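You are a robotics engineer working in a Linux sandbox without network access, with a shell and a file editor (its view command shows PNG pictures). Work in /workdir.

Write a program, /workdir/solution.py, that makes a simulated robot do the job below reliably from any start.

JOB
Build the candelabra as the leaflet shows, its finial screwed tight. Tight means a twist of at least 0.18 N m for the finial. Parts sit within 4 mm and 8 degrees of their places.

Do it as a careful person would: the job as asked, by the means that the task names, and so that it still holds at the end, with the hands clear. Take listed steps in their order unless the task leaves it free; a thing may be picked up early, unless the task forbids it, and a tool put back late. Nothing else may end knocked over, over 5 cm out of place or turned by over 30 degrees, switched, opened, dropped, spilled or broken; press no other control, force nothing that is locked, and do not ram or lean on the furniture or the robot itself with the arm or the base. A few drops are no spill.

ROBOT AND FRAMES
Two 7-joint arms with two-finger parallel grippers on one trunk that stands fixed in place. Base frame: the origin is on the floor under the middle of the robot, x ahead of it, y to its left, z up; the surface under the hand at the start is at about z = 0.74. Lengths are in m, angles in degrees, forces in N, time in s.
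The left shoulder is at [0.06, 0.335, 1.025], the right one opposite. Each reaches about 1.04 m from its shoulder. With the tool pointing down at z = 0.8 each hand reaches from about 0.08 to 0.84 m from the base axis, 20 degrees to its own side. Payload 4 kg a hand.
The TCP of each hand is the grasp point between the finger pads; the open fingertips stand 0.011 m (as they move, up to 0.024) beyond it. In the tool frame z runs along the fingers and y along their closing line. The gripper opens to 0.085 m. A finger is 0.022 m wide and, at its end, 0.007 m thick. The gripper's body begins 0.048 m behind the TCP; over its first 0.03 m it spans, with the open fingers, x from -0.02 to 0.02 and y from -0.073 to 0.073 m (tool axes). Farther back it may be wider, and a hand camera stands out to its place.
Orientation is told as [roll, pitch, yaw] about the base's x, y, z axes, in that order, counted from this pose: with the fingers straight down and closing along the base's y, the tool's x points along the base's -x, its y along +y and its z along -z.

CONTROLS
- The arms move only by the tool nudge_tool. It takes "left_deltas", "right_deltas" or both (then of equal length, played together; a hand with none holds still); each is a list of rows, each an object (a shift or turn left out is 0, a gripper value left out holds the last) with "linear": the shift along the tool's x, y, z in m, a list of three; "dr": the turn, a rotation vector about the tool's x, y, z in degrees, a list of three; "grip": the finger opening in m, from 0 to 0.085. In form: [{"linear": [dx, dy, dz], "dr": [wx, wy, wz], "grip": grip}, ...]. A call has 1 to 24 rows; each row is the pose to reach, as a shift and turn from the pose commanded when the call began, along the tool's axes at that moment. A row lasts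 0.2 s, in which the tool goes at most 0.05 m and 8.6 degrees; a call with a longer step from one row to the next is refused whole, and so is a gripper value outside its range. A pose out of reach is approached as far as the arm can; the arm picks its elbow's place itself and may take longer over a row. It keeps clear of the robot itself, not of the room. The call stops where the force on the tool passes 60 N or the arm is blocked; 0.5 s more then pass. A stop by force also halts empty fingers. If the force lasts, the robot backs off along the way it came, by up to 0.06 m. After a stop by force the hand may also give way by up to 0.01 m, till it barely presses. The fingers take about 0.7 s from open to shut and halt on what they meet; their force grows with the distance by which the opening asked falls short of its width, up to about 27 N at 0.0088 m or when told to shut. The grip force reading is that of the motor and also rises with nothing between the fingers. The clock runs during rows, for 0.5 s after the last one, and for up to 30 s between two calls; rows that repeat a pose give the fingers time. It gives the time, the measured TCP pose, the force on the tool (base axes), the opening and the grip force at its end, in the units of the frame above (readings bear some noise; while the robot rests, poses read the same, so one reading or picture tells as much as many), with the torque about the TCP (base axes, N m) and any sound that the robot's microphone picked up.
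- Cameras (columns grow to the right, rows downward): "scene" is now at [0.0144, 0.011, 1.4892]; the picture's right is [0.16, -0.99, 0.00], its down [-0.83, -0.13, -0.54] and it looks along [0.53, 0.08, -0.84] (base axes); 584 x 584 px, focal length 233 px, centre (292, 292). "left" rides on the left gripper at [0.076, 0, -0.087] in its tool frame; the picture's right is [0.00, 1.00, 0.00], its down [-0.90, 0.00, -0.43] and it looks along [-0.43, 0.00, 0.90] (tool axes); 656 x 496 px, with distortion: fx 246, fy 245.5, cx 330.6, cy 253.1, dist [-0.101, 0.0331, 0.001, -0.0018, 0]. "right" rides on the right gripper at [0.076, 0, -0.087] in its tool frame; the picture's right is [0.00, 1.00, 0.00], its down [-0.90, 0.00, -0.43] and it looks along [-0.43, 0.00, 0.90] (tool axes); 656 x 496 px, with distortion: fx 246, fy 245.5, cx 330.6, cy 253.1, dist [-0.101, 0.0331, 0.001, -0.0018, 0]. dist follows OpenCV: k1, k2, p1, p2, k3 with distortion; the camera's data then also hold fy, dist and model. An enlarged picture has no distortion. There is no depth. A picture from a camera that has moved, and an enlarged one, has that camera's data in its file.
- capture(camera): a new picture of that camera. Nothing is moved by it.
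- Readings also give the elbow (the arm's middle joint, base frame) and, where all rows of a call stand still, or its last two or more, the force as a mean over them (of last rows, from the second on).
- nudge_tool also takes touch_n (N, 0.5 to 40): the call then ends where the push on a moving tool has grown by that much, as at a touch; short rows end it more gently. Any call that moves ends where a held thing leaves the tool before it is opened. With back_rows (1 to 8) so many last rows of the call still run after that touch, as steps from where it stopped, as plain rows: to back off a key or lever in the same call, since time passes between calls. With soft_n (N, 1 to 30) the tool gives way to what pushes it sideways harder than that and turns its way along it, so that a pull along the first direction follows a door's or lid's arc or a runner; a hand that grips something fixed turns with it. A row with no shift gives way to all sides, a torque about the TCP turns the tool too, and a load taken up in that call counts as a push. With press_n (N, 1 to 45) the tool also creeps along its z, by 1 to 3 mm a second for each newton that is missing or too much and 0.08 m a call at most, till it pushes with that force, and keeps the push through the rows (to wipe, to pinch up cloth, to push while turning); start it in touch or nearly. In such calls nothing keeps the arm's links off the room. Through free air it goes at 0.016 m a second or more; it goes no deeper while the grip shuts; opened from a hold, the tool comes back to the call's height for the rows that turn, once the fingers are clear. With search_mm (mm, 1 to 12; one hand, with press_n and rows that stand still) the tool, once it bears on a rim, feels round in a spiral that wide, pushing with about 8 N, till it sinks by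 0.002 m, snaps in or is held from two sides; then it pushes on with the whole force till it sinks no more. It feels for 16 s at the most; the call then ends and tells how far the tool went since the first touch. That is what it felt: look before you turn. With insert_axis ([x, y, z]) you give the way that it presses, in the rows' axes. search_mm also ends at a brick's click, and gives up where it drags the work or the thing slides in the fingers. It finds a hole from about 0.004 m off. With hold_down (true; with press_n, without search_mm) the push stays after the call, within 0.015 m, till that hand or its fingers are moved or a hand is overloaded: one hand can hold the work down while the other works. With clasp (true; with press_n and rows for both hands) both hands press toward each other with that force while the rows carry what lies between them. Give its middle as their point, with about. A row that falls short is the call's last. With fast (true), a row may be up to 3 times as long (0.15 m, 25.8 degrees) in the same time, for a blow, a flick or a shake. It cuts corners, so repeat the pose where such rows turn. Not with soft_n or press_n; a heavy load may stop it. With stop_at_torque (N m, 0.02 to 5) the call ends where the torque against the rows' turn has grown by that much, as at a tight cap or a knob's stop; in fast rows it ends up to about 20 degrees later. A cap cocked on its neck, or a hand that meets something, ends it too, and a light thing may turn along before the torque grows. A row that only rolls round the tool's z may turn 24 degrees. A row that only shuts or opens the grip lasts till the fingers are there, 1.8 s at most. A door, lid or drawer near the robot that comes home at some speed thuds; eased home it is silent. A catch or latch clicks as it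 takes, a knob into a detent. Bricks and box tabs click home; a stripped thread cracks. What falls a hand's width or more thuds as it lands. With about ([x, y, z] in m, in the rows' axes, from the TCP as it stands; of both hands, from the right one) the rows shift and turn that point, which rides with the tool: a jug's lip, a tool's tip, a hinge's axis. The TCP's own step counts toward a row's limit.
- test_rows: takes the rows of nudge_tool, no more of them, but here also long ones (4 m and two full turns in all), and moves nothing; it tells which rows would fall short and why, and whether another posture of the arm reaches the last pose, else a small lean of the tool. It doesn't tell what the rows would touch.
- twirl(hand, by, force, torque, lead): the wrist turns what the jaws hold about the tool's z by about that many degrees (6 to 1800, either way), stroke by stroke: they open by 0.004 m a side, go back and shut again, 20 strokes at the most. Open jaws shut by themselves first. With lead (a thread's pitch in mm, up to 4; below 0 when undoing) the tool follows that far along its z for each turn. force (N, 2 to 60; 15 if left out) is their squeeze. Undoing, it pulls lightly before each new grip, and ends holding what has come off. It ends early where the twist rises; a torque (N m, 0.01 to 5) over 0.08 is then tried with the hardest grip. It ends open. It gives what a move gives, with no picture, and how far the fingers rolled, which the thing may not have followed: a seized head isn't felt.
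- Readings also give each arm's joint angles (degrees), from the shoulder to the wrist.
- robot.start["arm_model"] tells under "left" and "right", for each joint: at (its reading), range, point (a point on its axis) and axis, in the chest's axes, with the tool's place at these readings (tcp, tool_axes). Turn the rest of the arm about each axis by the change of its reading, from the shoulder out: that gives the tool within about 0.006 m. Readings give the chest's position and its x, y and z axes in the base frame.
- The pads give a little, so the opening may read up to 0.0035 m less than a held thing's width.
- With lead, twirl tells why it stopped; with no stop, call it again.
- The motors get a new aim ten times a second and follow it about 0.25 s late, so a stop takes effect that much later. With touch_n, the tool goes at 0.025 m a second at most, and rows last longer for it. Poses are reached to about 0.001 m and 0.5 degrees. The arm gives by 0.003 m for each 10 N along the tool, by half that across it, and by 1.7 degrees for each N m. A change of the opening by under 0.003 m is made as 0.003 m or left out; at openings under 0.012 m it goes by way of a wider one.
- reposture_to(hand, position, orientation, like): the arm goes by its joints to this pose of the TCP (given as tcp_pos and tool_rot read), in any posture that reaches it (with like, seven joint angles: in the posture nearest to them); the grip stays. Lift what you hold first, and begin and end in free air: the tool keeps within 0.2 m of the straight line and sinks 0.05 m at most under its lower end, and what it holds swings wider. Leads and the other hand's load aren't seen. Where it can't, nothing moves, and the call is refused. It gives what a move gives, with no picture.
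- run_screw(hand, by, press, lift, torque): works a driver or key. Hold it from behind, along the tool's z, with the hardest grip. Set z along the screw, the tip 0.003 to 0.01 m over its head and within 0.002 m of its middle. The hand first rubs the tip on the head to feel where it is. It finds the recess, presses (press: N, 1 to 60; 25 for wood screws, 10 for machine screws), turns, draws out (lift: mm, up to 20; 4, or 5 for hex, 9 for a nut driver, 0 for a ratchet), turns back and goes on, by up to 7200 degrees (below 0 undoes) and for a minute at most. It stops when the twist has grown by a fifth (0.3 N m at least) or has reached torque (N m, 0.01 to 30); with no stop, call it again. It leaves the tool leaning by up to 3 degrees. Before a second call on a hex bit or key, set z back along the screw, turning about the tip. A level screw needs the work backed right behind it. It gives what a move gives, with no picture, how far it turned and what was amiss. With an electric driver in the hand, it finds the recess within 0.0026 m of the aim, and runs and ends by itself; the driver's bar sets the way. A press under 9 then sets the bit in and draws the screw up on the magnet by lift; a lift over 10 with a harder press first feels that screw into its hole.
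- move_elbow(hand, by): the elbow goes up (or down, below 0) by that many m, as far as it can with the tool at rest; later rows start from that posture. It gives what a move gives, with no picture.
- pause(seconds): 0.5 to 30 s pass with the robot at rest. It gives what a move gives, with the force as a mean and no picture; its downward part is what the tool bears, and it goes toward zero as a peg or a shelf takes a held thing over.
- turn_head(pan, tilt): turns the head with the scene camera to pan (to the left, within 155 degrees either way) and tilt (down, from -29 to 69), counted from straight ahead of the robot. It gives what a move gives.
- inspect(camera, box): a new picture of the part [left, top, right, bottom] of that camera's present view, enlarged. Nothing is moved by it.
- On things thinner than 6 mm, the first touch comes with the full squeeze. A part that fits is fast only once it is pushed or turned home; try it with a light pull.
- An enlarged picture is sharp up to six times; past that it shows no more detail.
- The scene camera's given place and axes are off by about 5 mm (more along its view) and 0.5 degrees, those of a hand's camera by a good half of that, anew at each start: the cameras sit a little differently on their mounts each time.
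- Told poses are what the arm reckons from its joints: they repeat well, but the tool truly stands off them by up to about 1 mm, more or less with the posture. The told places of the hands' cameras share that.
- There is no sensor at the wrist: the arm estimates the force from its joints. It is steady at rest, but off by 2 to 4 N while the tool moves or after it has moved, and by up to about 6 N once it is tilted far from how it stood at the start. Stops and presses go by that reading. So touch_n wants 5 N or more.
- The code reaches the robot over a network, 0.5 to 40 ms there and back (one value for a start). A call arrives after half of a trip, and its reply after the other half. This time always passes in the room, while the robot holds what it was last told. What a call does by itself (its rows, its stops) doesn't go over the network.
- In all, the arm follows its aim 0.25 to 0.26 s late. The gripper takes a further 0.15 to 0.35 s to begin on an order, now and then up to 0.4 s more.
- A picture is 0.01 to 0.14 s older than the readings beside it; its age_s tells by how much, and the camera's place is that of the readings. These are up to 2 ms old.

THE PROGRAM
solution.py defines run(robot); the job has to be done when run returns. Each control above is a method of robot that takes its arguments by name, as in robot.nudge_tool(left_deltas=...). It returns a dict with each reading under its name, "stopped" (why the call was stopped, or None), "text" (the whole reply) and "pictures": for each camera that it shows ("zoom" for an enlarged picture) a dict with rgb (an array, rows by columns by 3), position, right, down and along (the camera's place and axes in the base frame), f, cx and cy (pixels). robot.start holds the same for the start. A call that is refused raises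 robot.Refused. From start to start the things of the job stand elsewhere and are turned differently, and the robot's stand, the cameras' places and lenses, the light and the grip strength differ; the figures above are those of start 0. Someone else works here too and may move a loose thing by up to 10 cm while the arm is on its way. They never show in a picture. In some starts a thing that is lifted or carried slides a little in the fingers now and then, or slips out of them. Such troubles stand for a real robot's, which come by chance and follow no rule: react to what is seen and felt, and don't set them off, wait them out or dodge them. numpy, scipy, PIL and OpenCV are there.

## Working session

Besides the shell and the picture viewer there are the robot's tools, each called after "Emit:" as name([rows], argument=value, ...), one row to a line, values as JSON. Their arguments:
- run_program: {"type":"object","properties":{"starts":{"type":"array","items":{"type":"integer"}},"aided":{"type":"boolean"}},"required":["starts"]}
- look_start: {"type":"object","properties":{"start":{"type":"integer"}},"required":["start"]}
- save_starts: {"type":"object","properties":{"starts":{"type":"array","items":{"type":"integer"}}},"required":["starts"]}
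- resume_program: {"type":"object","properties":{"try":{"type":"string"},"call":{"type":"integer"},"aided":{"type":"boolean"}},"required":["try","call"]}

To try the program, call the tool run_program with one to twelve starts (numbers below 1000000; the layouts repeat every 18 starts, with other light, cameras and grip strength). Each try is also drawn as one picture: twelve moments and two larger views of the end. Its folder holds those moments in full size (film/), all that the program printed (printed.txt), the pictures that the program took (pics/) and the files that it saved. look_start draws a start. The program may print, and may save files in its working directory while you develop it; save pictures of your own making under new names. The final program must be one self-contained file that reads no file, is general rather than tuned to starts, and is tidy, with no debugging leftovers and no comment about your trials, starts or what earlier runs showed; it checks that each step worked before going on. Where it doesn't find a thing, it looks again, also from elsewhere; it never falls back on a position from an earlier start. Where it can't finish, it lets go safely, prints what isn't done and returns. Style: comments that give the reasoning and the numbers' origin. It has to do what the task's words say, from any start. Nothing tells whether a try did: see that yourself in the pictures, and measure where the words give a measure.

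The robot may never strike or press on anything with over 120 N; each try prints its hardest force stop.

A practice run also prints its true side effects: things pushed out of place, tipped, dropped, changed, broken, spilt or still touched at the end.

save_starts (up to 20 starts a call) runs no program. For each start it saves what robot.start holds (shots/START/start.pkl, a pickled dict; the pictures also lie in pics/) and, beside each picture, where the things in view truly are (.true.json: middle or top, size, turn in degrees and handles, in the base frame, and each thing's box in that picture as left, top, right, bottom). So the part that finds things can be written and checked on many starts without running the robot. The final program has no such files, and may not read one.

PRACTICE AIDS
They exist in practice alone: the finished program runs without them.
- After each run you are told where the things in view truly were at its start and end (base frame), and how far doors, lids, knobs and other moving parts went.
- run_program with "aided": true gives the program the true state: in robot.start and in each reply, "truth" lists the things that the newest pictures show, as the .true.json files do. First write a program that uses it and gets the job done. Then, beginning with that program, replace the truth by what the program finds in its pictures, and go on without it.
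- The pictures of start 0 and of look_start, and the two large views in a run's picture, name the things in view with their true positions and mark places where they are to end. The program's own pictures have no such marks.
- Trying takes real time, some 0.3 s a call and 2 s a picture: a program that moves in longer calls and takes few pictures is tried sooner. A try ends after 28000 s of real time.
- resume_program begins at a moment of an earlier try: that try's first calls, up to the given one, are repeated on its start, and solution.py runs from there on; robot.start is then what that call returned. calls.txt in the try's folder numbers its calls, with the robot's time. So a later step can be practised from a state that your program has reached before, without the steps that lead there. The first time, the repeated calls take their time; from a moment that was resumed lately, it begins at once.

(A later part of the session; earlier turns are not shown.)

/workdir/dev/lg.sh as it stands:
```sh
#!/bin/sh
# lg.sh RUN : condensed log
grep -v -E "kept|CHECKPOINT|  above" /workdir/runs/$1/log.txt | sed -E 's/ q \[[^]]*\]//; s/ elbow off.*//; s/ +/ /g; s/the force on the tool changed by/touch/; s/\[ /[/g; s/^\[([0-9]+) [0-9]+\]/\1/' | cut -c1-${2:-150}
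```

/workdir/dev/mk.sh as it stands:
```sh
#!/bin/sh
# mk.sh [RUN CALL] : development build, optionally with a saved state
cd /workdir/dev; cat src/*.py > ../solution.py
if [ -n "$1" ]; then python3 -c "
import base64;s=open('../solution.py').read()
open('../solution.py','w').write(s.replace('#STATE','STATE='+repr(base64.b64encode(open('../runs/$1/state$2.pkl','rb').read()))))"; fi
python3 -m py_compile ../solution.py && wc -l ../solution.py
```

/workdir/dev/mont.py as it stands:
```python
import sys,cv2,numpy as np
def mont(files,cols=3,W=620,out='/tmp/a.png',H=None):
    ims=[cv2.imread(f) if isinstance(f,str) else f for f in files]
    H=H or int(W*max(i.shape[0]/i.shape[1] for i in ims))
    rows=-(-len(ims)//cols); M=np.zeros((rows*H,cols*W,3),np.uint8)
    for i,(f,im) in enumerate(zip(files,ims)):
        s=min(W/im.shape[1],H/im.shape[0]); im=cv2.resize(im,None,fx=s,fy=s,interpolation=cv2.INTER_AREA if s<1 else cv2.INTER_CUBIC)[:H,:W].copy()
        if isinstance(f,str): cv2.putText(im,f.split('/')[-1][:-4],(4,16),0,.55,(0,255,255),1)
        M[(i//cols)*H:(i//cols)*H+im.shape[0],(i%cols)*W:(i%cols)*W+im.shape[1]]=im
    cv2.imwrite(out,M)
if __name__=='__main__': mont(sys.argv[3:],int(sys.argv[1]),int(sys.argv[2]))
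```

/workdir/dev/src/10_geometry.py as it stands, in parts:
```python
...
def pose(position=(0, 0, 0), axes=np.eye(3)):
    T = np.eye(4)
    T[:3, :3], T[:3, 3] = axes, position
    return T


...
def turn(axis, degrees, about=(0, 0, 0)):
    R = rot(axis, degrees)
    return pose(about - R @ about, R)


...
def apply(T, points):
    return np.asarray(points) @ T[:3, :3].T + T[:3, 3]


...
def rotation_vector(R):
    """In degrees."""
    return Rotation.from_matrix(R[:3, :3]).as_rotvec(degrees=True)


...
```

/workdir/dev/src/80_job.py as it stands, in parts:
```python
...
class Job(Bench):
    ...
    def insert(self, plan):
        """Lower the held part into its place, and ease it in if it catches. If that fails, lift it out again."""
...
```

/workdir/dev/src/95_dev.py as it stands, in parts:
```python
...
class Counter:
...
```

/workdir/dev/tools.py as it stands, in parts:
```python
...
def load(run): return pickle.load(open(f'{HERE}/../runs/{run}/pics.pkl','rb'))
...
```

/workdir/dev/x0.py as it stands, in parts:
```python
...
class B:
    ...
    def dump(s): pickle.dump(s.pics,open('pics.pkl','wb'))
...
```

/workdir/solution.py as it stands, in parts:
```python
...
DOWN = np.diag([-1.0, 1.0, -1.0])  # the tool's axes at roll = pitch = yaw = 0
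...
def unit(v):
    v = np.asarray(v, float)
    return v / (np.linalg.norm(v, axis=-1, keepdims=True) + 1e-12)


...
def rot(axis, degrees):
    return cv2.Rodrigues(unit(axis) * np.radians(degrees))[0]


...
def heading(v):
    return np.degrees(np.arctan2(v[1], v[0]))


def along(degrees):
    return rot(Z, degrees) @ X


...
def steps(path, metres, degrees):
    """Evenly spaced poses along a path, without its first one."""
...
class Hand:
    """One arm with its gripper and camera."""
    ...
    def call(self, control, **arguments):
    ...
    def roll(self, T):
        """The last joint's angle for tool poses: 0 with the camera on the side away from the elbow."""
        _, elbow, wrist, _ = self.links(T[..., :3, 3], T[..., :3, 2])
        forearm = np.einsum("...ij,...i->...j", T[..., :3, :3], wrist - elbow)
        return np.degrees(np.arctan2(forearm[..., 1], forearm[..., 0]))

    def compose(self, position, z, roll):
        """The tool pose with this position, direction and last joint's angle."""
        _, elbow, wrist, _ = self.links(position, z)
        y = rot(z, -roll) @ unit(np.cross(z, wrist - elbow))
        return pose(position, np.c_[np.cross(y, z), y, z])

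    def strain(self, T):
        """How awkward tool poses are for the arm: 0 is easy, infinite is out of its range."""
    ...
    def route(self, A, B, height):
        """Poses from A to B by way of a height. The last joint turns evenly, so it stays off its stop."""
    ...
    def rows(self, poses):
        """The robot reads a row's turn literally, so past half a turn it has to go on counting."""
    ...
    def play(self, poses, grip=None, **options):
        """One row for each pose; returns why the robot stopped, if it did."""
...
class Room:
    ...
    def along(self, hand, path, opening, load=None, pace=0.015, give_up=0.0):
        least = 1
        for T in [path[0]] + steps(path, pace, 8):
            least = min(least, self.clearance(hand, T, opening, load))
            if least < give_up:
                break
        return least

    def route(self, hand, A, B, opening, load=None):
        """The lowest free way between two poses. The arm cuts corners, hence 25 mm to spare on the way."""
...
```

```bash
cd /workdir; grep -E "miss|lowered|gripped" runs/016_start3/log.txt | tail -13 | head -5| cut -c1-250; tail -12 runs/016_start3/calls.txt | cut -c1-400 | head -5; grep -E "lowered|gripped" runs/016_start2/log.txt | cut -c1-250 | sed -n 5,9p;  dev/lg.sh 016_start4 170 | tail -n +14 | grep -v "no carry"| grep -v found | uniq | grep -v why| head -50
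```

```text
[105 21]   gripped 0.0591 q [25.8, 40.4, -1.8, 108.2, 2.0, 31.4, -29.8] roll 45 elbow off [-0.02 -0.04  0.  ]
[115 21]   lowered [-0.1 -0.2 -0.6] None [-0.4, 1.3, 1.1] q [39.0, 37.1, -1.1, 86.3, 0.3, 57.1, -54.7] roll 63 elbow off [-0.02 -0.02  0.  ]
[137 23]   gripped 0.026 q [32.3, 61.8, -26.2, 73.3, -11.9, 45.7, 93.8] roll 106 elbow off [ 0.04 -0.04 -0.02]
[145 23]   lowered [-0.   0.2 -0.2] None [0.2, -1.4, 0.6] q [87.4, 76.6, 19.6, 48.4, 34.7, 81.0, 57.0] roll 51 elbow off [-0.05  0.01 -0.  ]
[147 23]   miss [ 60.7 -35.8 -45. ] 0.0 q [87.5, 76.4, 19.3, 48.0, 34.5, 81.7, 57.5] roll 51 elbow off [-0.04  0.01  0.  ]
79 143.4 s nudge_tool
80 145.1 s nudge_tool
81 146.3 s nudge_tool
82 147.0 s nudge_tool
83 147.7 s nudge_tool
[129 20]   gripped 0.026 q [20.1, 62.6, 28.8, 70.6, -66.0, 67.9, -58.3] roll -77 elbow off [-0.01  0.12 -0.01]
[140 20]   lowered [ 0.1  0.2 -0.6] None [-1.0, -1.9, 3.1] q [19.6, 76.8, -7.1, 46.3, -57.6, 65.1, 114.6] roll 113 elbow off [-0.  0.  0.]
[164 22]   gripped 0.0255 q [163.6, -66.6, 117.9, 79.6, 59.6, 69.6, -21.5] roll -6 elbow off [ 0.04  0.13 -0.09]
[169 23]   lowered [ 0.1  0.4 -0.9] None [-0.1, 1.1, -1.5] q [163.2, -66.1, 118.4, 80.4, 59.3, 68.4, -21.5] roll -6 elbow off [ 0.04  0.13 -0.09]
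[179 24]   gripped 0.0255 q [163.5, -66.4, 117.9, 80.2, 60.1, 69.6, -22.5] roll -5 elbow off [ 0.05  0.13 -0.09]
71 calibrate left [-3.7 -2.8 0.1] [0.02 0.45 -0.15] [0.6962 -0.0107 0.7405] 0.57
71 plan dish left tilt 0 0 roll 112 113 open 0.077 0.077 cost 0.43 to [0.53 0.11 0.74] False rise 0.008
75 locate dish [-1.4 -1.6 0.6] at [0.5465 0.0567 0.7492] tilt 0.1 q 0.83 merit 0.75
75 plan dish left tilt 0 0 roll 111 113 open 0.077 0.077 cost 0.26 to [0.53 0.11 0.74] False rise 0.008
81 gripped 0.0588 roll 112
83 in hand dish [-1.4 -0.6 0.6] 1.0 q 0.78
86 lowered [0.3 0.1 0.1] None [-1.4, -0.1, 1.3] roll 114
89 plan arm left tilt 34 58 roll -29 -106 open 0.045 0.045 cost 3.45 to [0.536 -0.476 0.741] False rise 0.024
96 locate arm [5.1 -4.4 -4. ] at [0.5147 -0.1038 0.7518] tilt 89.6 q 0.64 merit 0.46
96 plan arm left tilt 33 58 roll -35 -106 open 0.045 0.045 cost 3.23 to [0.536 -0.476 0.741] False rise 0.032
103 gripped 0.026 roll -35
110 in hand arm [-1.5 0.9 0.8] 0.2 q 0.66
112 lowered [-0.3 -0.2 -1.3] None [1.0, -0.7, -1.1] roll -105
123 foot still? [-0.1 -0. -0.9] 0.6
142 base foot [0.8 -1.1 0. ] 0.0 at [0.6978 -0.0109 0.74 ] q 0.85
148 foot still? [-0.9 1. -0.9] 0.6
168 base foot [-0.9 0.1 -0. ] 0.0 at [0.6969 -0.0108 0.74 ] q 0.85
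174 foot still? [0. 1. -0.9] 0.61
191 correcting [0.2 1.4 2.7] 0.2
196 base foot [-0.4 -0.6 -0. ] 0.0 at [0.6965 -0.0114 0.74 ] q 0.84
202 correcting [2.8 0.8 -2.2] 0.4
204 foot still? [0.4 1.6 -0.9] 0.61
221 correcting [0.5 0.6 3.8] 0.4
226 base foot [-0.9 -0.1 -0. ] 0.0 at [0.6956 -0.0116 0.74 ] q 0.81
232 foot still? [1.2 1.7 -0.9] 0.6
248 correcting [1.2 0.9 3.3] 0.3
253 base foot [0.7 0.2 -0. ] 0.0 at [0.6963 -0.0114 0.74 ] q 0.84
259 foot still? [0.6 1.5 -0.9] 0.61
279 base foot [0.6 -0.3 0. ] 0.0 at [0.6969 -0.0117 0.74 ] q 0.84
285 foot still? [-0. 1.9 -0.9] 0.6
305 base foot [1.4 -0.2 0. ] 0.0 at [0.6983 -0.0119 0.74 ] q 0.79
```

```bash
cd /workdir; dev/lg.sh 016_start1 150 | grep -A200 TWIRL | grep -v "no carry"| grep -v found | uniq | grep -v -E "why|in hand|gripped|base|locate"| head -70; python3 -c "
import pickle
s=pickle.load(open('shots/0/start.pkl','rb'))
import pprint; pprint.pprint(s['arm_model'],width=200,compact=True)"
```

```text
227 TWIRL 940.0 None [0.5722 0.0765 0.9221]
300 TWIRL 890.0 None [0.5718 0.0765 0.9191]
340 TWIRL 322.0 the twist at the wrist rose to the torque asked for [0.5722 0.0766 0.9179]
342 seated finial [-0.3 0.4 -1.4] 0.1 q 0.71
342 plan arm left tilt 2 0 roll -36 -27 open 0.028 0.028 cost 0.23 to [0.562 0.093 0.856] True rise 0.008
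350 plan arm left tilt 2 0 roll -37 -27 open 0.028 0.028 cost 0.08 to [0.562 0.093 0.856] True rise 0.008
362 lowered [-1. 0. 16.9] touch [-0.6, 0.9, 1.9] roll -30
364 ROCKED 0 [-0.6 0.6 12.3]
367 PRESSED [-0.7 0.6 -2.1]
370 correcting [0.1 -1.7 -3.7] 0.0
371 seated arm [0.4 -0.2 -1.8] 0.5 q 0.65
371 plan arm left tilt 2 0 roll 66 68 open 0.028 0.028 cost 0.27 to [0.555 0.065 0.856] True rise 0.008
374 plan arm left tilt 2 0 roll 65 68 open 0.028 0.028 cost 0.07 to [0.555 0.065 0.856] True rise 0.008
388 lowered [-0.5 0. -2.2] None [-0.3, 0.4, -0.7] roll 67
391 seated arm [0.8 1.6 -1.2] 0.5 q 0.67
395 correcting [0.9 -1.9 2.8] 0.5
397 plan arm right tilt 23 58 roll 72 32 open 0.045 0.045 cost 3.01 to [0.479 -0.384 0.741] False rise 0.012
401 plan arm right tilt 23 58 roll 73 32 open 0.045 0.045 cost 2.8 to [0.479 -0.384 0.741] False rise 0.012
416 lowered [0.2 0.6 -1.3] None [-1.4, 0.9, 0.7] roll 33
424 plan arm left tilt 2 0 roll 25 -120 open 0.028 0.028 cost 0.72 to [0.59 0.085 0.856] True rise 0.008
429 correcting [-1. -0. 3.3] 0.2
431 plan arm left tilt 2 0 roll 25 -120 open 0.028 0.028 cost 0.27 to [0.59 0.085 0.856] True rise 0.008
443 correcting [-1.8 0.4 2.9] 0.5
448 lowered [-0.2 -0.7 16.4] touch [-0.3, 1.2, -0.7] roll -120
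450 ROCKED 0 [-0.9 -0.8 6.4]
452 PRESSED [-0.3 -1.1 -1.5]
455 correcting [-0.3 0.6 -5.8] 0.0
456 seated arm [-2. -2.1 -1.2] 0.1 q 0.6
463 plan arm right tilt 2 2 roll 3 4 open 0.028 0.028 cost 1.09 to [0.479 -0.384 0.741] False rise 0.008
466 plan arm right tilt 3 2 roll 3 4 open 0.028 0.028 cost 0.87 to [0.479 -0.384 0.741] False rise 0.008
477 lowered [0.7 -0.5 -0.8] None [-2.0, 0.2, 4.1] roll 4
479 plan arm right tilt 2 2 roll 3 4 open 0.028 0.028 cost 0.87 to [0.479 -0.384 0.741] False rise 0.008
481 plan arm right tilt 3 2 roll 4 4 open 0.028 0.028 cost 0.86 to [0.479 -0.384 0.741] False rise 0.008
492 lowered [-0.3 -0.3 -0.9] None [-0.2, -0.2, 2.6] roll 4
494 plan arm right tilt 2 2 roll 3 4 open 0.028 0.028 cost 0.87 to [0.479 -0.384 0.741] False rise 0.008
496 plan arm right tilt 1 2 roll 3 4 open 0.028 0.028 cost 0.87 to [0.479 -0.384 0.741] False rise 0.008
506 lowered [0.2 -0.1 -1.3] None [-2.1, 0.3, 1.7] roll 4
509 plan arm right tilt 3 2 roll 4 4 open 0.028 0.028 cost 0.87 to [0.479 -0.384 0.741] False rise 0.008
510 plan arm right tilt 3 2 roll 4 4 open 0.028 0.028 cost 0.87 to [0.479 -0.384 0.741] False rise 0.008
521 lowered [-0.4 0.2 -0.6] None [-2.8, 1.6, 2.7] roll 6
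524 plan arm right tilt 2 2 roll 4 4 open 0.028 0.028 cost 0.87 to [0.479 -0.384 0.741] False rise 0.008
525 plan arm right tilt 3 2 roll 4 4 open 0.028 0.028 cost 0.86 to [0.479 -0.384 0.741] False rise 0.008
536 lowered [0.2 0.6 -1.2] None [-1.3, 0.5, 1.1] roll 5
539 plan arm right tilt 2 2 roll 3 4 open 0.028 0.028 cost 0.87 to [0.479 -0.384 0.741] False rise 0.008
540 plan arm right tilt 0 2 roll 3 4 open 0.028 0.028 cost 0.87 to [0.479 -0.384 0.741] False rise 0.008
551 lowered [1. 0.1 -1.4] None [-1.0, 0.6, 3.2] roll 4
553 plan arm right tilt 2 2 roll 4 4 open 0.028 0.028 cost 0.87 to [0.479 -0.384 0.741] False rise 0.008
555 plan arm right tilt 3 2 roll 4 4 open 0.028 0.028 cost 0.86 to [0.479 -0.384 0.741] False rise 0.008
565 lowered [-0. 0.3 -1.2] None [-2.1, 1.9, 1.7] roll 6
568 plan arm right tilt 2 2 roll 4 4 open 0.028 0.028 cost 0.87 to [0.479 -0.384 0.741] False rise 0.008
569 plan arm right tilt 3 2 roll 4 4 open 0.028 0.028 cost 0.87 to [0.479 -0.384 0.741] False rise 0.008
577 SLID 9.1 9.6
584 lowered [0.1 0. -0.1] None [-2.6, 1.0, 5.5] roll 89
{'left': {'at': [-3.94, 26.55, -32.14, 82.24, 14.24, 75.24, 150.88],
          'axis': [[0.0, 0.0, -1.0], [-0.0687, 0.9976, 0.0], [0.4459, 0.0307, 0.8945], [0.4165, 0.8775, -0.2378], [0.8452, -0.4701, -0.2543], [0.4861, 0.8739, 0.0001], [0.0005, -0.0001, -1.0]],
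          'point': [[0.06, 0.33, -0.1284], [0.0596, 0.3354, 0.0], [0.153, 0.3482, 0.1882], [0.2442, 0.3491, 0.3779], [0.4177, 0.2455, 0.3264], [0.5071, 0.1955, 0.2995], [0.5071, 0.1954, 0.132]],
          'range': [[-175.0, 175.0], [-126.0, 126.0], [-175.0, 175.0], [2.0, 145.0], [-175.0, 175.0], [-117.0, 117.0], [-175.0, 175.0]],
          'slides': [False, False, False, False, False, False, False],
          'tcp': [0.5072, 0.1953, -0.01],
          'tool_axes': [[-1.0, -0.0006, -0.0004], [-0.0006, 1.0, -0.0001], [0.0005, -0.0001, -1.0]]},
 'right': {'at': [-14.79, 31.64, -49.7, 85.89, 24.6, 73.88, 142.48],
           'axis': [[0.0, 0.0, 1.0], [0.2553, 0.9669, 0.0], [-0.5071, 0.1339, -0.8514], [-0.4627, 0.7911, 0.4001], [-0.7616, -0.5857, 0.2773], [-0.6096, 0.7927, 0.0001], [-0.0002, -0.0003, 1.0]],
           'point': [[0.06, -0.33, -0.1284], [0.0586, -0.3352, 0.0], [0.1637, -0.3695, 0.1791], [0.2674, -0.3927, 0.3608], [0.4232, -0.2656, 0.3055], [0.5038, -0.2034, 0.2762],
                     [0.5037, -0.2032, 0.1087]],
           'range': [[-175.0, 175.0], [-126.0, 126.0], [-175.0, 175.0], [2.0, 145.0], [-175.0, 175.0], [-117.0, 117.0], [-175.0, 175.0]],
           'slides': [False, False, False, False, False, False, False],
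           'tcp': [0.5038, -0.2031, -0.0333],
           'tool_axes': [[-1.0, -0.0007, -0.0002], [-0.0007, 1.0, 0.0003], [0.0002, 0.0003, -1.0]]}}
```

```bash
cd /workdir; cat dev/ed.py dev/tools.py; ls runs/016_start3/film | head -20; grep -c "no carry" runs/016_start*/log.txt
```

```text
def sub(f,a,b):
    p='/workdir/dev/src/'+f; s=open(p).read(); assert s.count(a)>=1,(f,a); open(p,'w').write(s.replace(a,b))
def cut(f,a,b,new):
    p='/workdir/dev/src/'+f; s=open(p).read(); i=s.index(a); j=s.index(b,i+1) if b else len(s); open(p,'w').write(s[:i]+new+s[j:])
import glob,os,sys,pickle,json,time,numpy as np,cv2
HERE=os.path.dirname(os.path.abspath(__file__))
def source(upto='99'): return ''.join(open(f).read() for f in sorted(glob.glob(HERE+'/src/*.py')) if os.path.basename(f)[:2]<=upto)
def log(*a): print(*a)
def keep(*a): pass
exec(compile(source('90'),'src','exec'))
from mont import mont
def load(run): return pickle.load(open(f'{HERE}/../runs/{run}/pics.pkl','rb'))
def overlay(view,items,scale=1,im=None,others=None):
    if im is None:
        im=view.rgb[:,:,::-1]; im=np.clip(im*max(1,110/im.mean()),0,255).astype('u1'); im=cv2.resize(im,None,fx=scale,fy=scale,interpolation=cv2.INTER_CUBIC)
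    for shape,T in items:
        C=inverse(view.T)@T
        i,n,o=contour(shape,C,None if others is None else apply(inverse(view.T),others)); s=apply(C,shape.points[i]); k=view.shows(s)
        for p,oo in zip((view.project(s)[k]+.5)*scale-.5,o[k]): cv2.circle(im,(int(p[0]*8),int(p[1]*8)),6,(0,255,0) if oo else (255,255,0),-1,cv2.LINE_AA,3)
    return im
def show(T,shape=None):
    p=T[:3,3] if shape is None else apply(T,shape.centre)
    return f'{np.round(p*1000,1)} yaw {heading(T[:3,0]):.1f} tilt {angle(T[:3,2],Z):.1f}'
SH={s.name:s for s in KIT}
def kept(path):
    d,items,things=pickle.load(open(path,'rb')); v=View.__new__(View); v.__dict__.update(d); v.rgb=v.rgb.astype('f4'); v.level=cv2.GaussianBlur(v.rgb,(0,0),3)+8
    return v,[(SH[n],T) for n,T in items],[Thing(SH[n],T) for n,T in things]
00_0s.png
01_15s.png
02_40s.png
03_52s.png
04_64s.png
05_74s.png
06_80s.png
07_93s.png
08_105s.png
09_122s.png
10_139s.png
11_153s.png
runs/016_start1/log.txt:0
runs/016_start2/log.txt:0
runs/016_start3/log.txt:2
runs/016_start4/log.txt:0
```

View /workdir/runs/016_start3/film.png

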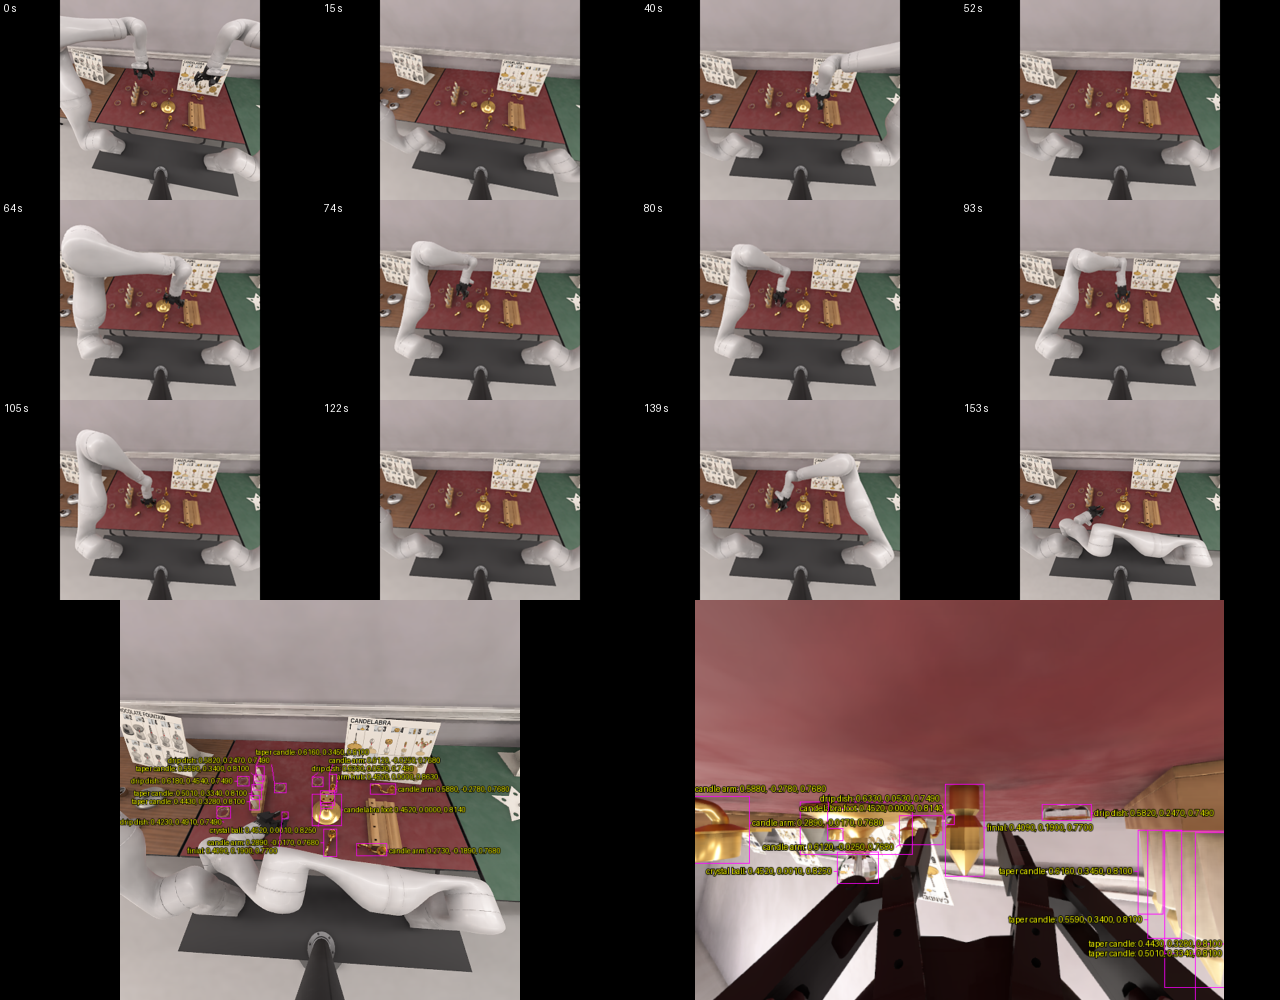

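```bash
cd /workdir; cat > dev/e6.py <<'EOF'

import pickle
def log(*a): pass
def posture_text(h): return ""
def run(robot):
    readings = dict(robot.start)
    hands = [Hand(robot, readings, s) for s in ("left", "right")]
    rng = np.random.default_rng(int(abs(readings["left_tcp_pos"][0]) * 1e4))
    for h in hands:
        h.park = h.compose(np.array([0.27, 0.76 * h.sign, 1.08]), -Z, 0)
    def arc(h, B):
        A = h.tool
        a, b = A[:3, 3] - h.shoulder, B[:3, 3] - h.shoulder
        out = []
        for s in np.linspace(0, 1, 12)[1:]:
            r = (1-s)*np.hypot(*a[:2]) + s*np.hypot(*b[:2]); az = (1-s)*heading(a) + s*heading(b)
            out.append(h.compose(h.shoulder + r*along(az) + Z*((1-s)*a[2]+s*b[2]), unit((1-s)*A[:3,2]+s*B[:3,2]), (1-s)*h.roll(A) + s*h.roll(B)))
        return out
    moves, tests = [], []
    def go(h, path):
        poses = steps([h.tool, *path], 0.045, 8)
        for k in range(0, len(poses), 3):
            q, T = list(h.joints), h.tool
            st = h.play(poses[k:k + 3])
            moves.append((h.side, q, T, poses[k:k + 3], list(h.joints), h.tool, list(readings[h.side + "_elbow"]), st))
            if st: break
    def sample(h, zs):
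        while True:
            p = np.array([rng.uniform(0.22, 0.9), rng.uniform(-0.6, 0.6), rng.uniform(*zs)])
            z = rot(along(rng.uniform(0, 360)), rng.choice([0, 20, 30, 45, 57])) @ -Z
            T = h.compose(p, z, rng.uniform(-155, 155))
            if np.isfinite(h.strain(T)): return T
    def reset(h):
        angles = Rotation.from_matrix(h.park[:3, :3] @ DOWN).as_euler("xyz", degrees=True)
        try: h.call("reposture_to", hand=h.side, position=h.park[:3, 3].tolist(), orientation=angles.tolist(), like=[-60, 22, 0, 75, 0, 85, 0])
        except Trouble as t: print(t)
    for h in hands:
        go(h, arc(h, h.park)); print(h.side, h.joints)
    for h in hands:
        for n in range(150):
            T = sample(h, (0.76, 1.0))
            via = h.compose(np.array([0.52, 0.335 * h.sign, 1.0]), -Z, h.roll(T) / 2)
            path = arc(h, via) + h.route(via, T, 0.95)[1:]
            m, d = 0.1, 25
            while len(poses := steps([h.tool, *path], m, d)) > 24: m, d = 1.2 * m, 1.2 * d
            try: r = robot.test_rows(**{h.side + "_deltas": h.rows(poses)})
            except robot.Refused as e: continue
            tests.append((h.side, list(h.joints), h.tool, poses, r.get(h.side + " hand would fall short")))
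            if n == 0: print(r["text"][:600])
        go(h, arc(h, h.compose(np.array([0.52, 0.335 * h.sign, 1.05]), -Z, 0)))
        for n in range(14):
            while True:
                T = sample(h, (0.98, 1.06))
                if T[0, 3] < 0.7 and T[1, 3] * h.sign > -0.1: break
            go(h, h.route(h.tool, T, 0)[1:])
        go(h, h.route(h.tool, h.compose(np.array([0.52, 0.335 * h.sign, 1.08]), -Z, 0), 0)[1:])
        go(h, arc(h, h.park)); print(h.side, h.joints)
        reset(h); print(h.side, h.joints)
    pickle.dump((moves, tests, robot.start["arm_model"]), open("kin.pkl", "wb"))
EOF
cat dev/src/{10,20,25,30,40,50}*.py dev/e6.py > solution.py; python3 -m py_compile solution.py
```

```text
(no output)
```

Emit:
run_program(starts=[1,3])

```text
start 1: the program ran to its end; ended at 261 s after 511 calls; force stops 0; side effects: none; picture: runs/017_start1/film.png
truly, at the start (base frame, m): candelabra foot middle [0.572, 0.077, 0.814], turned 13.0 degrees; crystal ball middle [0.345, 0.174, 0.765], turned -180.0 degrees; arm hub middle [0.481, 0.26, 0.753], turned 87.0 degrees; candle arm middle [0.301, -0.204, 0.768], turned 135.0 degrees; drip dish middle [0.331, 0.246, 0.749], turned 180.0 degrees; taper candle middle [0.495, 0.421, 0.81], turned -76.0 degrees; candle arm middle [0.481, -0.225, 0.756], turned -43.0 degrees; drip dish middle [0.343, 0.361, 0.749], turned -66.0 degrees; taper candle middle [0.551, 0.434, 0.81], turned -76.0 degrees; candle arm middle [0.389, -0.04, 0.768], turned -172.0 degrees; drip dish middle [0.6, 0.589, 0.749], turned -139.0 degrees; taper candle middle [0.607, 0.448, 0.81], turned -76.0 degrees; candle arm middle [0.449, 0.085, 0.768], turned 98.0 degrees; drip dish middle [0.73, 0.215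, 0.749], turned -85.0 degrees; taper candle middle [0.664, 0.462, 0.81], turned -76.0 degrees; finial middle [0.715, 0.067, 0.753], turned -78.0 degrees
truly, at the end (base frame, m): candelabra foot middle [0.572, 0.077, 0.814], turned 13.0 degrees; crystal ball middle [0.345, 0.174, 0.765], turned -180.0 degrees; arm hub middle [0.481, 0.26, 0.753], turned 87.0 degrees; candle arm middle [0.301, -0.204, 0.768], turned 135.0 degrees; drip dish middle [0.331, 0.246, 0.749], turned 180.0 degrees; taper candle middle [0.495, 0.421, 0.81], turned -76.0 degrees; candle arm middle [0.481, -0.225, 0.756], turned -43.0 degrees; drip dish middle [0.343, 0.361, 0.749], turned -66.0 degrees; taper candle middle [0.551, 0.434, 0.81], turned -76.0 degrees; candle arm middle [0.389, -0.04, 0.768], turned -172.0 degrees; drip dish middle [0.6, 0.589, 0.749], turned -139.0 degrees; taper candle middle [0.607, 0.448, 0.81], turned -76.0 degrees; candle arm middle [0.449, 0.085, 0.768], turned 98.0 degrees; drip dish middle [0.73, 0.215, 0.749], turned -85.0 degrees; taper candle middle [0.664, 0.462, 0.81], turned -76.0 degrees; finial middle [0.715, 0.067, 0.753], turned -78.0 degrees
left [-45.1, 24.1, 31.2, 72.3, -12.5, 86.8, 15.7]
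right [-53.2, 23.4, 17.4, 71.2, -6.6, 86.5, 10.9]
every row is in reach
left [-30.5, 29.5, 59.1, 72.8, -25.1, 90.6, 26.4]
left [-63.0, 23.1, 1.5, 71.0, -0.3, 85.9, 5.6]
every row is in reach
right [-38.6, 25.9, 43.0, 72.3, -17.6, 88.3, 20.4]
right [-63.0, 23.0, 1.6, 71.1, -0.5, 86.0, 5.5]

start 3: the program ran to its end; ended at 234 s after 494 calls; force stops 0; side effects: none; picture: runs/017_start3/film.png
truly, at the start (base frame, m): candelabra foot middle [0.452, 0.0, 0.814], turned -90.0 degrees; crystal ball middle [0.447, 0.234, 0.765], turned 168.0 degrees; arm hub middle [0.447, 0.131, 0.753], turned -59.0 degrees; candle arm middle [0.273, -0.189, 0.768], turned -104.0 degrees; drip dish middle [0.423, 0.491, 0.749], turned -106.0 degrees; taper candle middle [0.443, 0.328, 0.81], turned -84.0 degrees; candle arm middle [0.588, -0.278, 0.768], turned -110.0 degrees; drip dish middle [0.633, 0.053, 0.749], turned -119.0 degrees; taper candle middle [0.501, 0.334, 0.81], turned -84.0 degrees; candle arm middle [0.289, -0.017, 0.768], turned -16.0 degrees; drip dish middle [0.618, 0.454, 0.749], turned 165.0 degrees; taper candle middle [0.559, 0.34, 0.81], turned -84.0 degrees; candle arm middle [0.612, -0.025, 0.768], turned -177.0 degrees; drip dish middle [0.582, 0.247, 0.749], turned 86.0 degrees; taper candle middle [0.616, 0.345, 0.81], turned -84.0 degrees; finial middle [0.359, 0.225, 0.753], turned 131.0 degrees
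truly, at the end (base frame, m): candelabra foot middle [0.452, 0.0, 0.814], turned -90.0 degrees; crystal ball middle [0.447, 0.234, 0.765], turned 168.0 degrees; arm hub middle [0.447, 0.131, 0.753], turned -59.0 degrees; candle arm middle [0.273, -0.189, 0.768], turned -104.0 degrees; drip dish middle [0.423, 0.491, 0.749], turned -106.0 degrees; taper candle middle [0.443, 0.328, 0.81], turned -84.0 degrees; candle arm middle [0.588, -0.278, 0.768], turned -110.0 degrees; drip dish middle [0.633, 0.053, 0.749], turned -119.0 degrees; taper candle middle [0.501, 0.334, 0.81], turned -84.0 degrees; candle arm middle [0.289, -0.017, 0.768], turned -16.0 degrees; drip dish middle [0.618, 0.454, 0.749], turned 165.0 degrees; taper candle middle [0.559, 0.34, 0.81], turned -84.0 degrees; candle arm middle [0.612, -0.025, 0.768], turned -177.0 degrees; drip dish middle [0.582, 0.247, 0.749], turned 86.0 degrees; taper candle middle [0.616, 0.345, 0.81], turned -84.0 degrees; finial middle [0.359, 0.225, 0.753], turned 131.0 degrees
left [-59.5, 23.3, 7.7, 70.8, -3.2, 86.2, 8.3]
right [-67.1, 23.3, -4.6, 70.8, 1.7, 86.2, 3.8]
every row is in reach
left [-29.3, 30.8, 62.5, 72.6, -27.2, 91.5, 28.3]
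left [-63.2, 23.1, 1.5, 70.9, -0.6, 86.1, 5.8]
every row is in reach
right [-80.2, 25.3, -26.4, 70.3, 10.9, 86.6, -3.6]
right [-63.7, 23.0, 0.7, 71.1, -0.3, 85.7, 5.5]
```

```bash
cd /workdir; dev/mk.sh; cat > dev/k1.py <<'EOF'
import pickle,sys,re,collections
sys.path.insert(0,'/workdir/dev')
from tools import *
moves,tests=[],[]
for r in ('017_start1','017_start3'):
    m,t,model=pickle.load(open(f'/workdir/runs/{r}/kin.pkl','rb')); moves+=m; tests+=t
def fk(side,q):
    M=model[side]; T=np.eye(4); A=[];P=[]
    for a,p,at,qq in zip(M['axis'],M['point'],M['at'],q):
        A.append(T[:3,:3]@unit(a)); P.append(apply(T,p)); T=T@turn(np.array(a),qq-at,np.array(p))
    E=pose((0,0,1.0248))@T@pose(M['tcp'],np.array(M['tool_axes']).T)
    A=np.array(A);P=np.array(P)+(0,0,1.0248)
    J=np.r_[np.cross(A,E[:3,3]-P).T,A.T]
    return E,J,P
def track(side,q,poses,W=np.ones(7),wr=1.0,damp=1e-3,sub=1,it=20):
    q=np.array(q,float)
    for T in poses:
        for _ in range(it):
            E,J,P=fk(side,q)
            e=np.r_[T[:3,3]-E[:3,3],wr*np.radians(rotation_vector(T[:3,:3]@E[:3,:3].T))]
            J=J*np.r_[1,1,1,wr,wr,wr][:,None]
            if np.linalg.norm(e)<1e-4: break
            q+=np.degrees(W*(J.T@np.linalg.solve(J*W@J.T+damp*np.eye(6),e)))
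    return q
if __name__=='__main__':
    res=[]
    for side,q,T,poses,q2,T2,elbow,st in moves:
        if st: print(side,st,q,q2); continue
        p=track(side,q,poses); res.append(np.r_[p-q2,np.array(q2)-q,q])
    res=np.array(res); print(len(res)); print('err',np.round(np.percentile(abs(res[:,:7]),[50,90,99],axis=0),2)); print('move',np.round(np.percentile(abs(res[:,7:14]),[50,90,99],axis=0),2))
    print('q',np.round(np.percentile(res[:,14:],[0,5,50,95,100],axis=0)))
    for r in res[np.argsort(-abs(res[:,2]))[:10]]: print(np.round(r[:7]),np.round(r[7:14]),np.round(r[14:]))
    c=collections.Counter()
    for side,q,T,poses,why in tests:
        c[re.sub(r'[\d.]+ (m|degrees)|row \d+','',str(why).split('(',1)[-1].split(';')[0])[:80]]+=1
    for k,v in c.most_common(): print(v,k)
EOF
python3 dev/k1.py
```

```text
1876 ../solution.py
397
err [[ 0.26  0.14  0.47  0.15  0.24  0.21  0.26]
 [ 1.1   0.45  1.54  0.42  0.77  0.49  0.79]
 [12.69  2.19 16.14  0.71  7.68  2.58  7.39]]
move [[ 4.6   2.1   5.2   2.2   3.    2.5  15.6 ]
 [13.74  9.04  8.44 11.    9.82  8.94 27.9 ]
 [33.74 19.21 24.45 21.02 23.42 21.82 34.24]]
q [[-101.  -57. -101.   29.  -59.   27. -145.]
 [ -49.   -4.  -65.   63.  -35.   50. -116.]
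 [  10.   24.    2.   90.    0.   80.   10.]
 [  75.   41.   67.  120.   41.  101.  126.]
 [ 104.   56.   94.  137.   60.  116.  160.]]
[-20.  -1. -27.  -1.   8.  -1.  -8.] [ 37.   1.  26.   4.  -7.  -2. -33.] [ 21.  15.   9.  91.  -2.  74. -26.]
[ 16.   1.  25.   1. -11.   1.   9.] [-35.   2. -28.  -7.   8.  -5.  28.] [ 35.  20.  35.  87. -11.  71.  13.]
[-18.   1. -23.  -1.   7.   0.  -6.] [ 32.  -7.  24.  11.  -8.  -6. -32.] [-11.  22. -16.  79.   6.  79.   6.]
[16.  1. 20.  1. -5.  1.  5.] [-34.   7. -15. -12.  -1.   4.  32.] [ 57.   7.  34.  98.  -4.  76. -36.]
[ 13.  -0.  16.   0. -10.   3.   8.] [-52.   2. -32.  -0. -30. -10.  44.] [ 38.  14.  28. 103.   9.  37.  43.]
[ -9.  -2. -15.  -0.   9.  -0.  -7.] [ 32.  -6.  23.  15.   0.  -7. -30.] [27. 33. 19. 68. -5. 75. 47.]
[-12.   0. -14.  -0.   3.   1.  -3.] [ 32.   4.  12.  -9.  15.  24. -42.] [ 19.   6.  -3. 110.   4.  36.  81.]
[ -6.  -5. -14.   0.  10.  -1.  -9.] [ 32.   5.  24.   4.  -2.   1. -30.] [59. 27. 42. 82. -5. 67. 16.]
[ -7.  -2. -11.  -0.   5.  -1.  -5.] [ 22.   6.  13.  -2.  -8.   1. -32.] [ 58.  17.  34.  94. -10.  72. -58.]
[ 7.  2. 11. -0. -5.  1.  5.] [-23.  -3. -15.  -0.   8.  -7.  30.] [ 57.  24.  49.  87. -18.  78. -17.]
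593 None
6 : the arm would meet the other arm
1 : joint 6 at its end (1 is at the shoulder)
```

```bash
cd /workdir; dev/lg.sh 016_start1 130 | grep -E "^46[0-9]" | uniq | head -8; cat >> dev/k1.py <<'EOF'
    rows=[]
    for side,q,T,poses,why in tests:
        s=1 if side=='left' else -1
        E=poses[-1]; w=E[:3,3]-0.3095*E[:3,2]
        rows.append((np.linalg.norm(w-(0.06,-0.335*s,1.025)),w[0],w[1]*s,w[2],why))
    for r in sorted(rows,key=lambda r:r[0])[:14]: print(np.round(r[:4],2),str(r[4])[:90])
    print()
    for r in sorted([r for r in rows if r[2]<0.3],key=lambda r:r[1])[:8]: print(np.round(r[:4],2),str(r[4])[:90])
    print([ (np.round(r[:4],2),r[4][:150]) for r in rows if r[4] and 'joint' in r[4]])
EOF
python3 dev/k1.py | tail -25
```

```text
463 plan arm right tilt 2 2 roll 3 4 open 0.028 0.028 cost 1.09 to [0.479 -0.384 0.741] False rise 0.008
466 locate arm [-0.3 0.6 1.9] at [0.5298 -0.3688 0.7699] tilt 2.6 q 0.76 merit 0.58
466 plan arm right tilt 3 2 roll 3 4 open 0.028 0.028 cost 0.87 to [0.479 -0.384 0.741] False rise 0.008
1 : joint 6 at its end (1 is at the shoulder)
[ 0.05  0.09 -0.33  0.98] row 15, 16 (row 15: the arm would meet the other arm; short by 0.066 m and 3.0 degrees; no
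[ 0.09  0.1  -0.32  1.1 ] row 14 (row 14: the arm would meet the other arm; short by 0.064 m and 5.0 degrees; no cle
[ 0.09  0.11 -0.34  1.1 ] row 16 (row 16: the arm would meet the other arm; short by 0.053 m and 17.0 degrees; no cl
[ 0.09  0.14 -0.37  1.05] row 13, 14, 15 (row 13: the arm would meet the other arm; short by 0.012 m and 2.0 degrees
[ 0.1   0.13 -0.36  1.09] row 14, 15 (row 14: the arm would meet the other arm; short by 0.03 m and 2.0 degrees; no 
[ 0.1   0.01 -0.25  1.02] row 14, 15 (row 14: the arm would meet the other arm; short by 0.073 m and 13.0 degrees; n
[ 0.15  0.17 -0.36  1.12] None
[ 0.16  0.21 -0.29  1.04] None
[ 0.17  0.2  -0.29  1.1 ] None
[ 0.18  0.19 -0.24  0.96] None
[ 0.18  0.15 -0.23  1.14] None
[ 0.18  0.2  -0.3   1.14] None
[ 0.19  0.23 -0.26  1.08] None
[ 0.2   0.21 -0.24  1.13] None

[ 0.25 -0.02 -0.1   1.03] None
[0.44 0.01 0.08 1.17] None
[ 0.1   0.01 -0.25  1.02] row 14, 15 (row 14: the arm would meet the other arm; short by 0.073 m and 13.0 degrees; n
[0.38 0.02 0.04 0.97] None
[0.37 0.06 0.02 1.1 ] None
[0.38 0.07 0.01 1.16] None
[ 0.05  0.09 -0.33  0.98] row 15, 16 (row 15: the arm would meet the other arm; short by 0.066 m and 3.0 degrees; no
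[ 0.23  0.1  -0.26  1.24] None
[(array([ 0.63,  0.62, -0.06,  1.04]), 'row 10 (row 10: joint 6 at its end (1 is at the shoulder); short by 0.009 m and 1.0 degrees; another posture of the arm reaches the last pose)')]
```

```bash
cd /workdir; cat dev/t10.py | head -30; for r in runs/0*; do f=$(ls $r/state*.pkl 2>/dev/null | sed 's/.*state//; s/.pkl//' | sort -n | head -1); [ -n "$f" ] && echo -n "$r:$f "; done; echo; python3 -c "
import pickle
p=pickle.load(open('runs/006_start8/pics.pkl','rb')); print(type(p), list(p.keys()) if isinstance(p,dict) else len(p))"
```

```text
from tools import *
NAMES={'foot':'candelabra foot','ball':'crystal ball','hub':'arm hub','arm':'candle arm','dish':'drip dish','candle':'taper candle','finial':'finial'}
def truth(s): return json.load(open(glob.glob(f'{HERE}/../shots/{s%18}/pics/*scene.true.json')[0]))['things']
ims=[]
for s in map(int,sys.argv[1:]):
    P=load(f'006_start{s}'); v=View(mosaic([P[f's{k}'] for k in range(6)]),np.eye(4)); t=time.time(); F=Finder(v); tab=F.table_outline(); items=[]; tr=truth(s); line=f'{s}:'
    maps={k:m.copy() for k,m in F.maps.items()}
    for S,n in((LEAFLET,1),(RACK,1),(BLOCK,1),(FOOT,1),(CANDLE,4),(HUB,1),(DISH,4),(ARM,4),(FINIAL,1),(BALL,1)):
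        t0=time.time(); r=[]
        if S is CANDLE:
            B=[T for s_,T in items if s_ is BLOCK][0]
            for p in sorted(apply(B,np.array([(x,0,6) for x in(-87,-29,29,87)])*MM),key=lambda p:np.linalg.norm(p-v.T[:3,3])):
                T,q=fit_pose(S,[v],pose(p),spread(2,.5)); m=F.merit(S,T,q)
                if m>.05: r.append((T,m)); F.strike(S,T)
        r+=F.find(S,n-len(r),tab); line+=f'\n  {S.name}[{time.time()-t0:.1f}s]'
        for T,m in r:
            items.append((S,T)); line+=f' {m:.2f}'
            c=[x for x in tr if x['name']==NAMES.get(S.name)]
            if c:
                p=apply(T,S.centre); x=min(c,key=lambda x:np.linalg.norm(x['centre']-p)); line+=f'({np.linalg.norm(x["centre"]-p)*1e3:.0f}mm'+(f',t{angle(T[:3,2],Z):.0f}/{x["tilt"]:.0f}' if S is ARM else '')+')'
    print(line.replace('\n ',''))
    im=overlay(v,items); cv2.polylines(im,[F.pixels(np.c_[tab[:,0],np.full(len(tab),TABLE)]).astype('i4')],True,(255,0,0),2); ims.append(im)
    if 0: ims+=[(np.dstack([maps['white'],maps['brass'],maps['wood']])*255).astype('u1'),(np.dstack([maps['table'],maps['glass'],maps['gilt']])*255).astype('u1')]
mont(ims,3,660)
runs/009_start0:32 runs/009_start10:32 runs/009_start3:32 runs/010_start0:105 runs/012_start0:105 runs/013_start0:140 runs/015_start0:140 runs/016_start1:32 runs/016_start2:31 runs/016_start3:32 runs/016_start4:34 
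<class 'dict'> ['scene', 's0', 's1', 's2', 's3', 's4', 's5', 'left_over', 'right_over']
```

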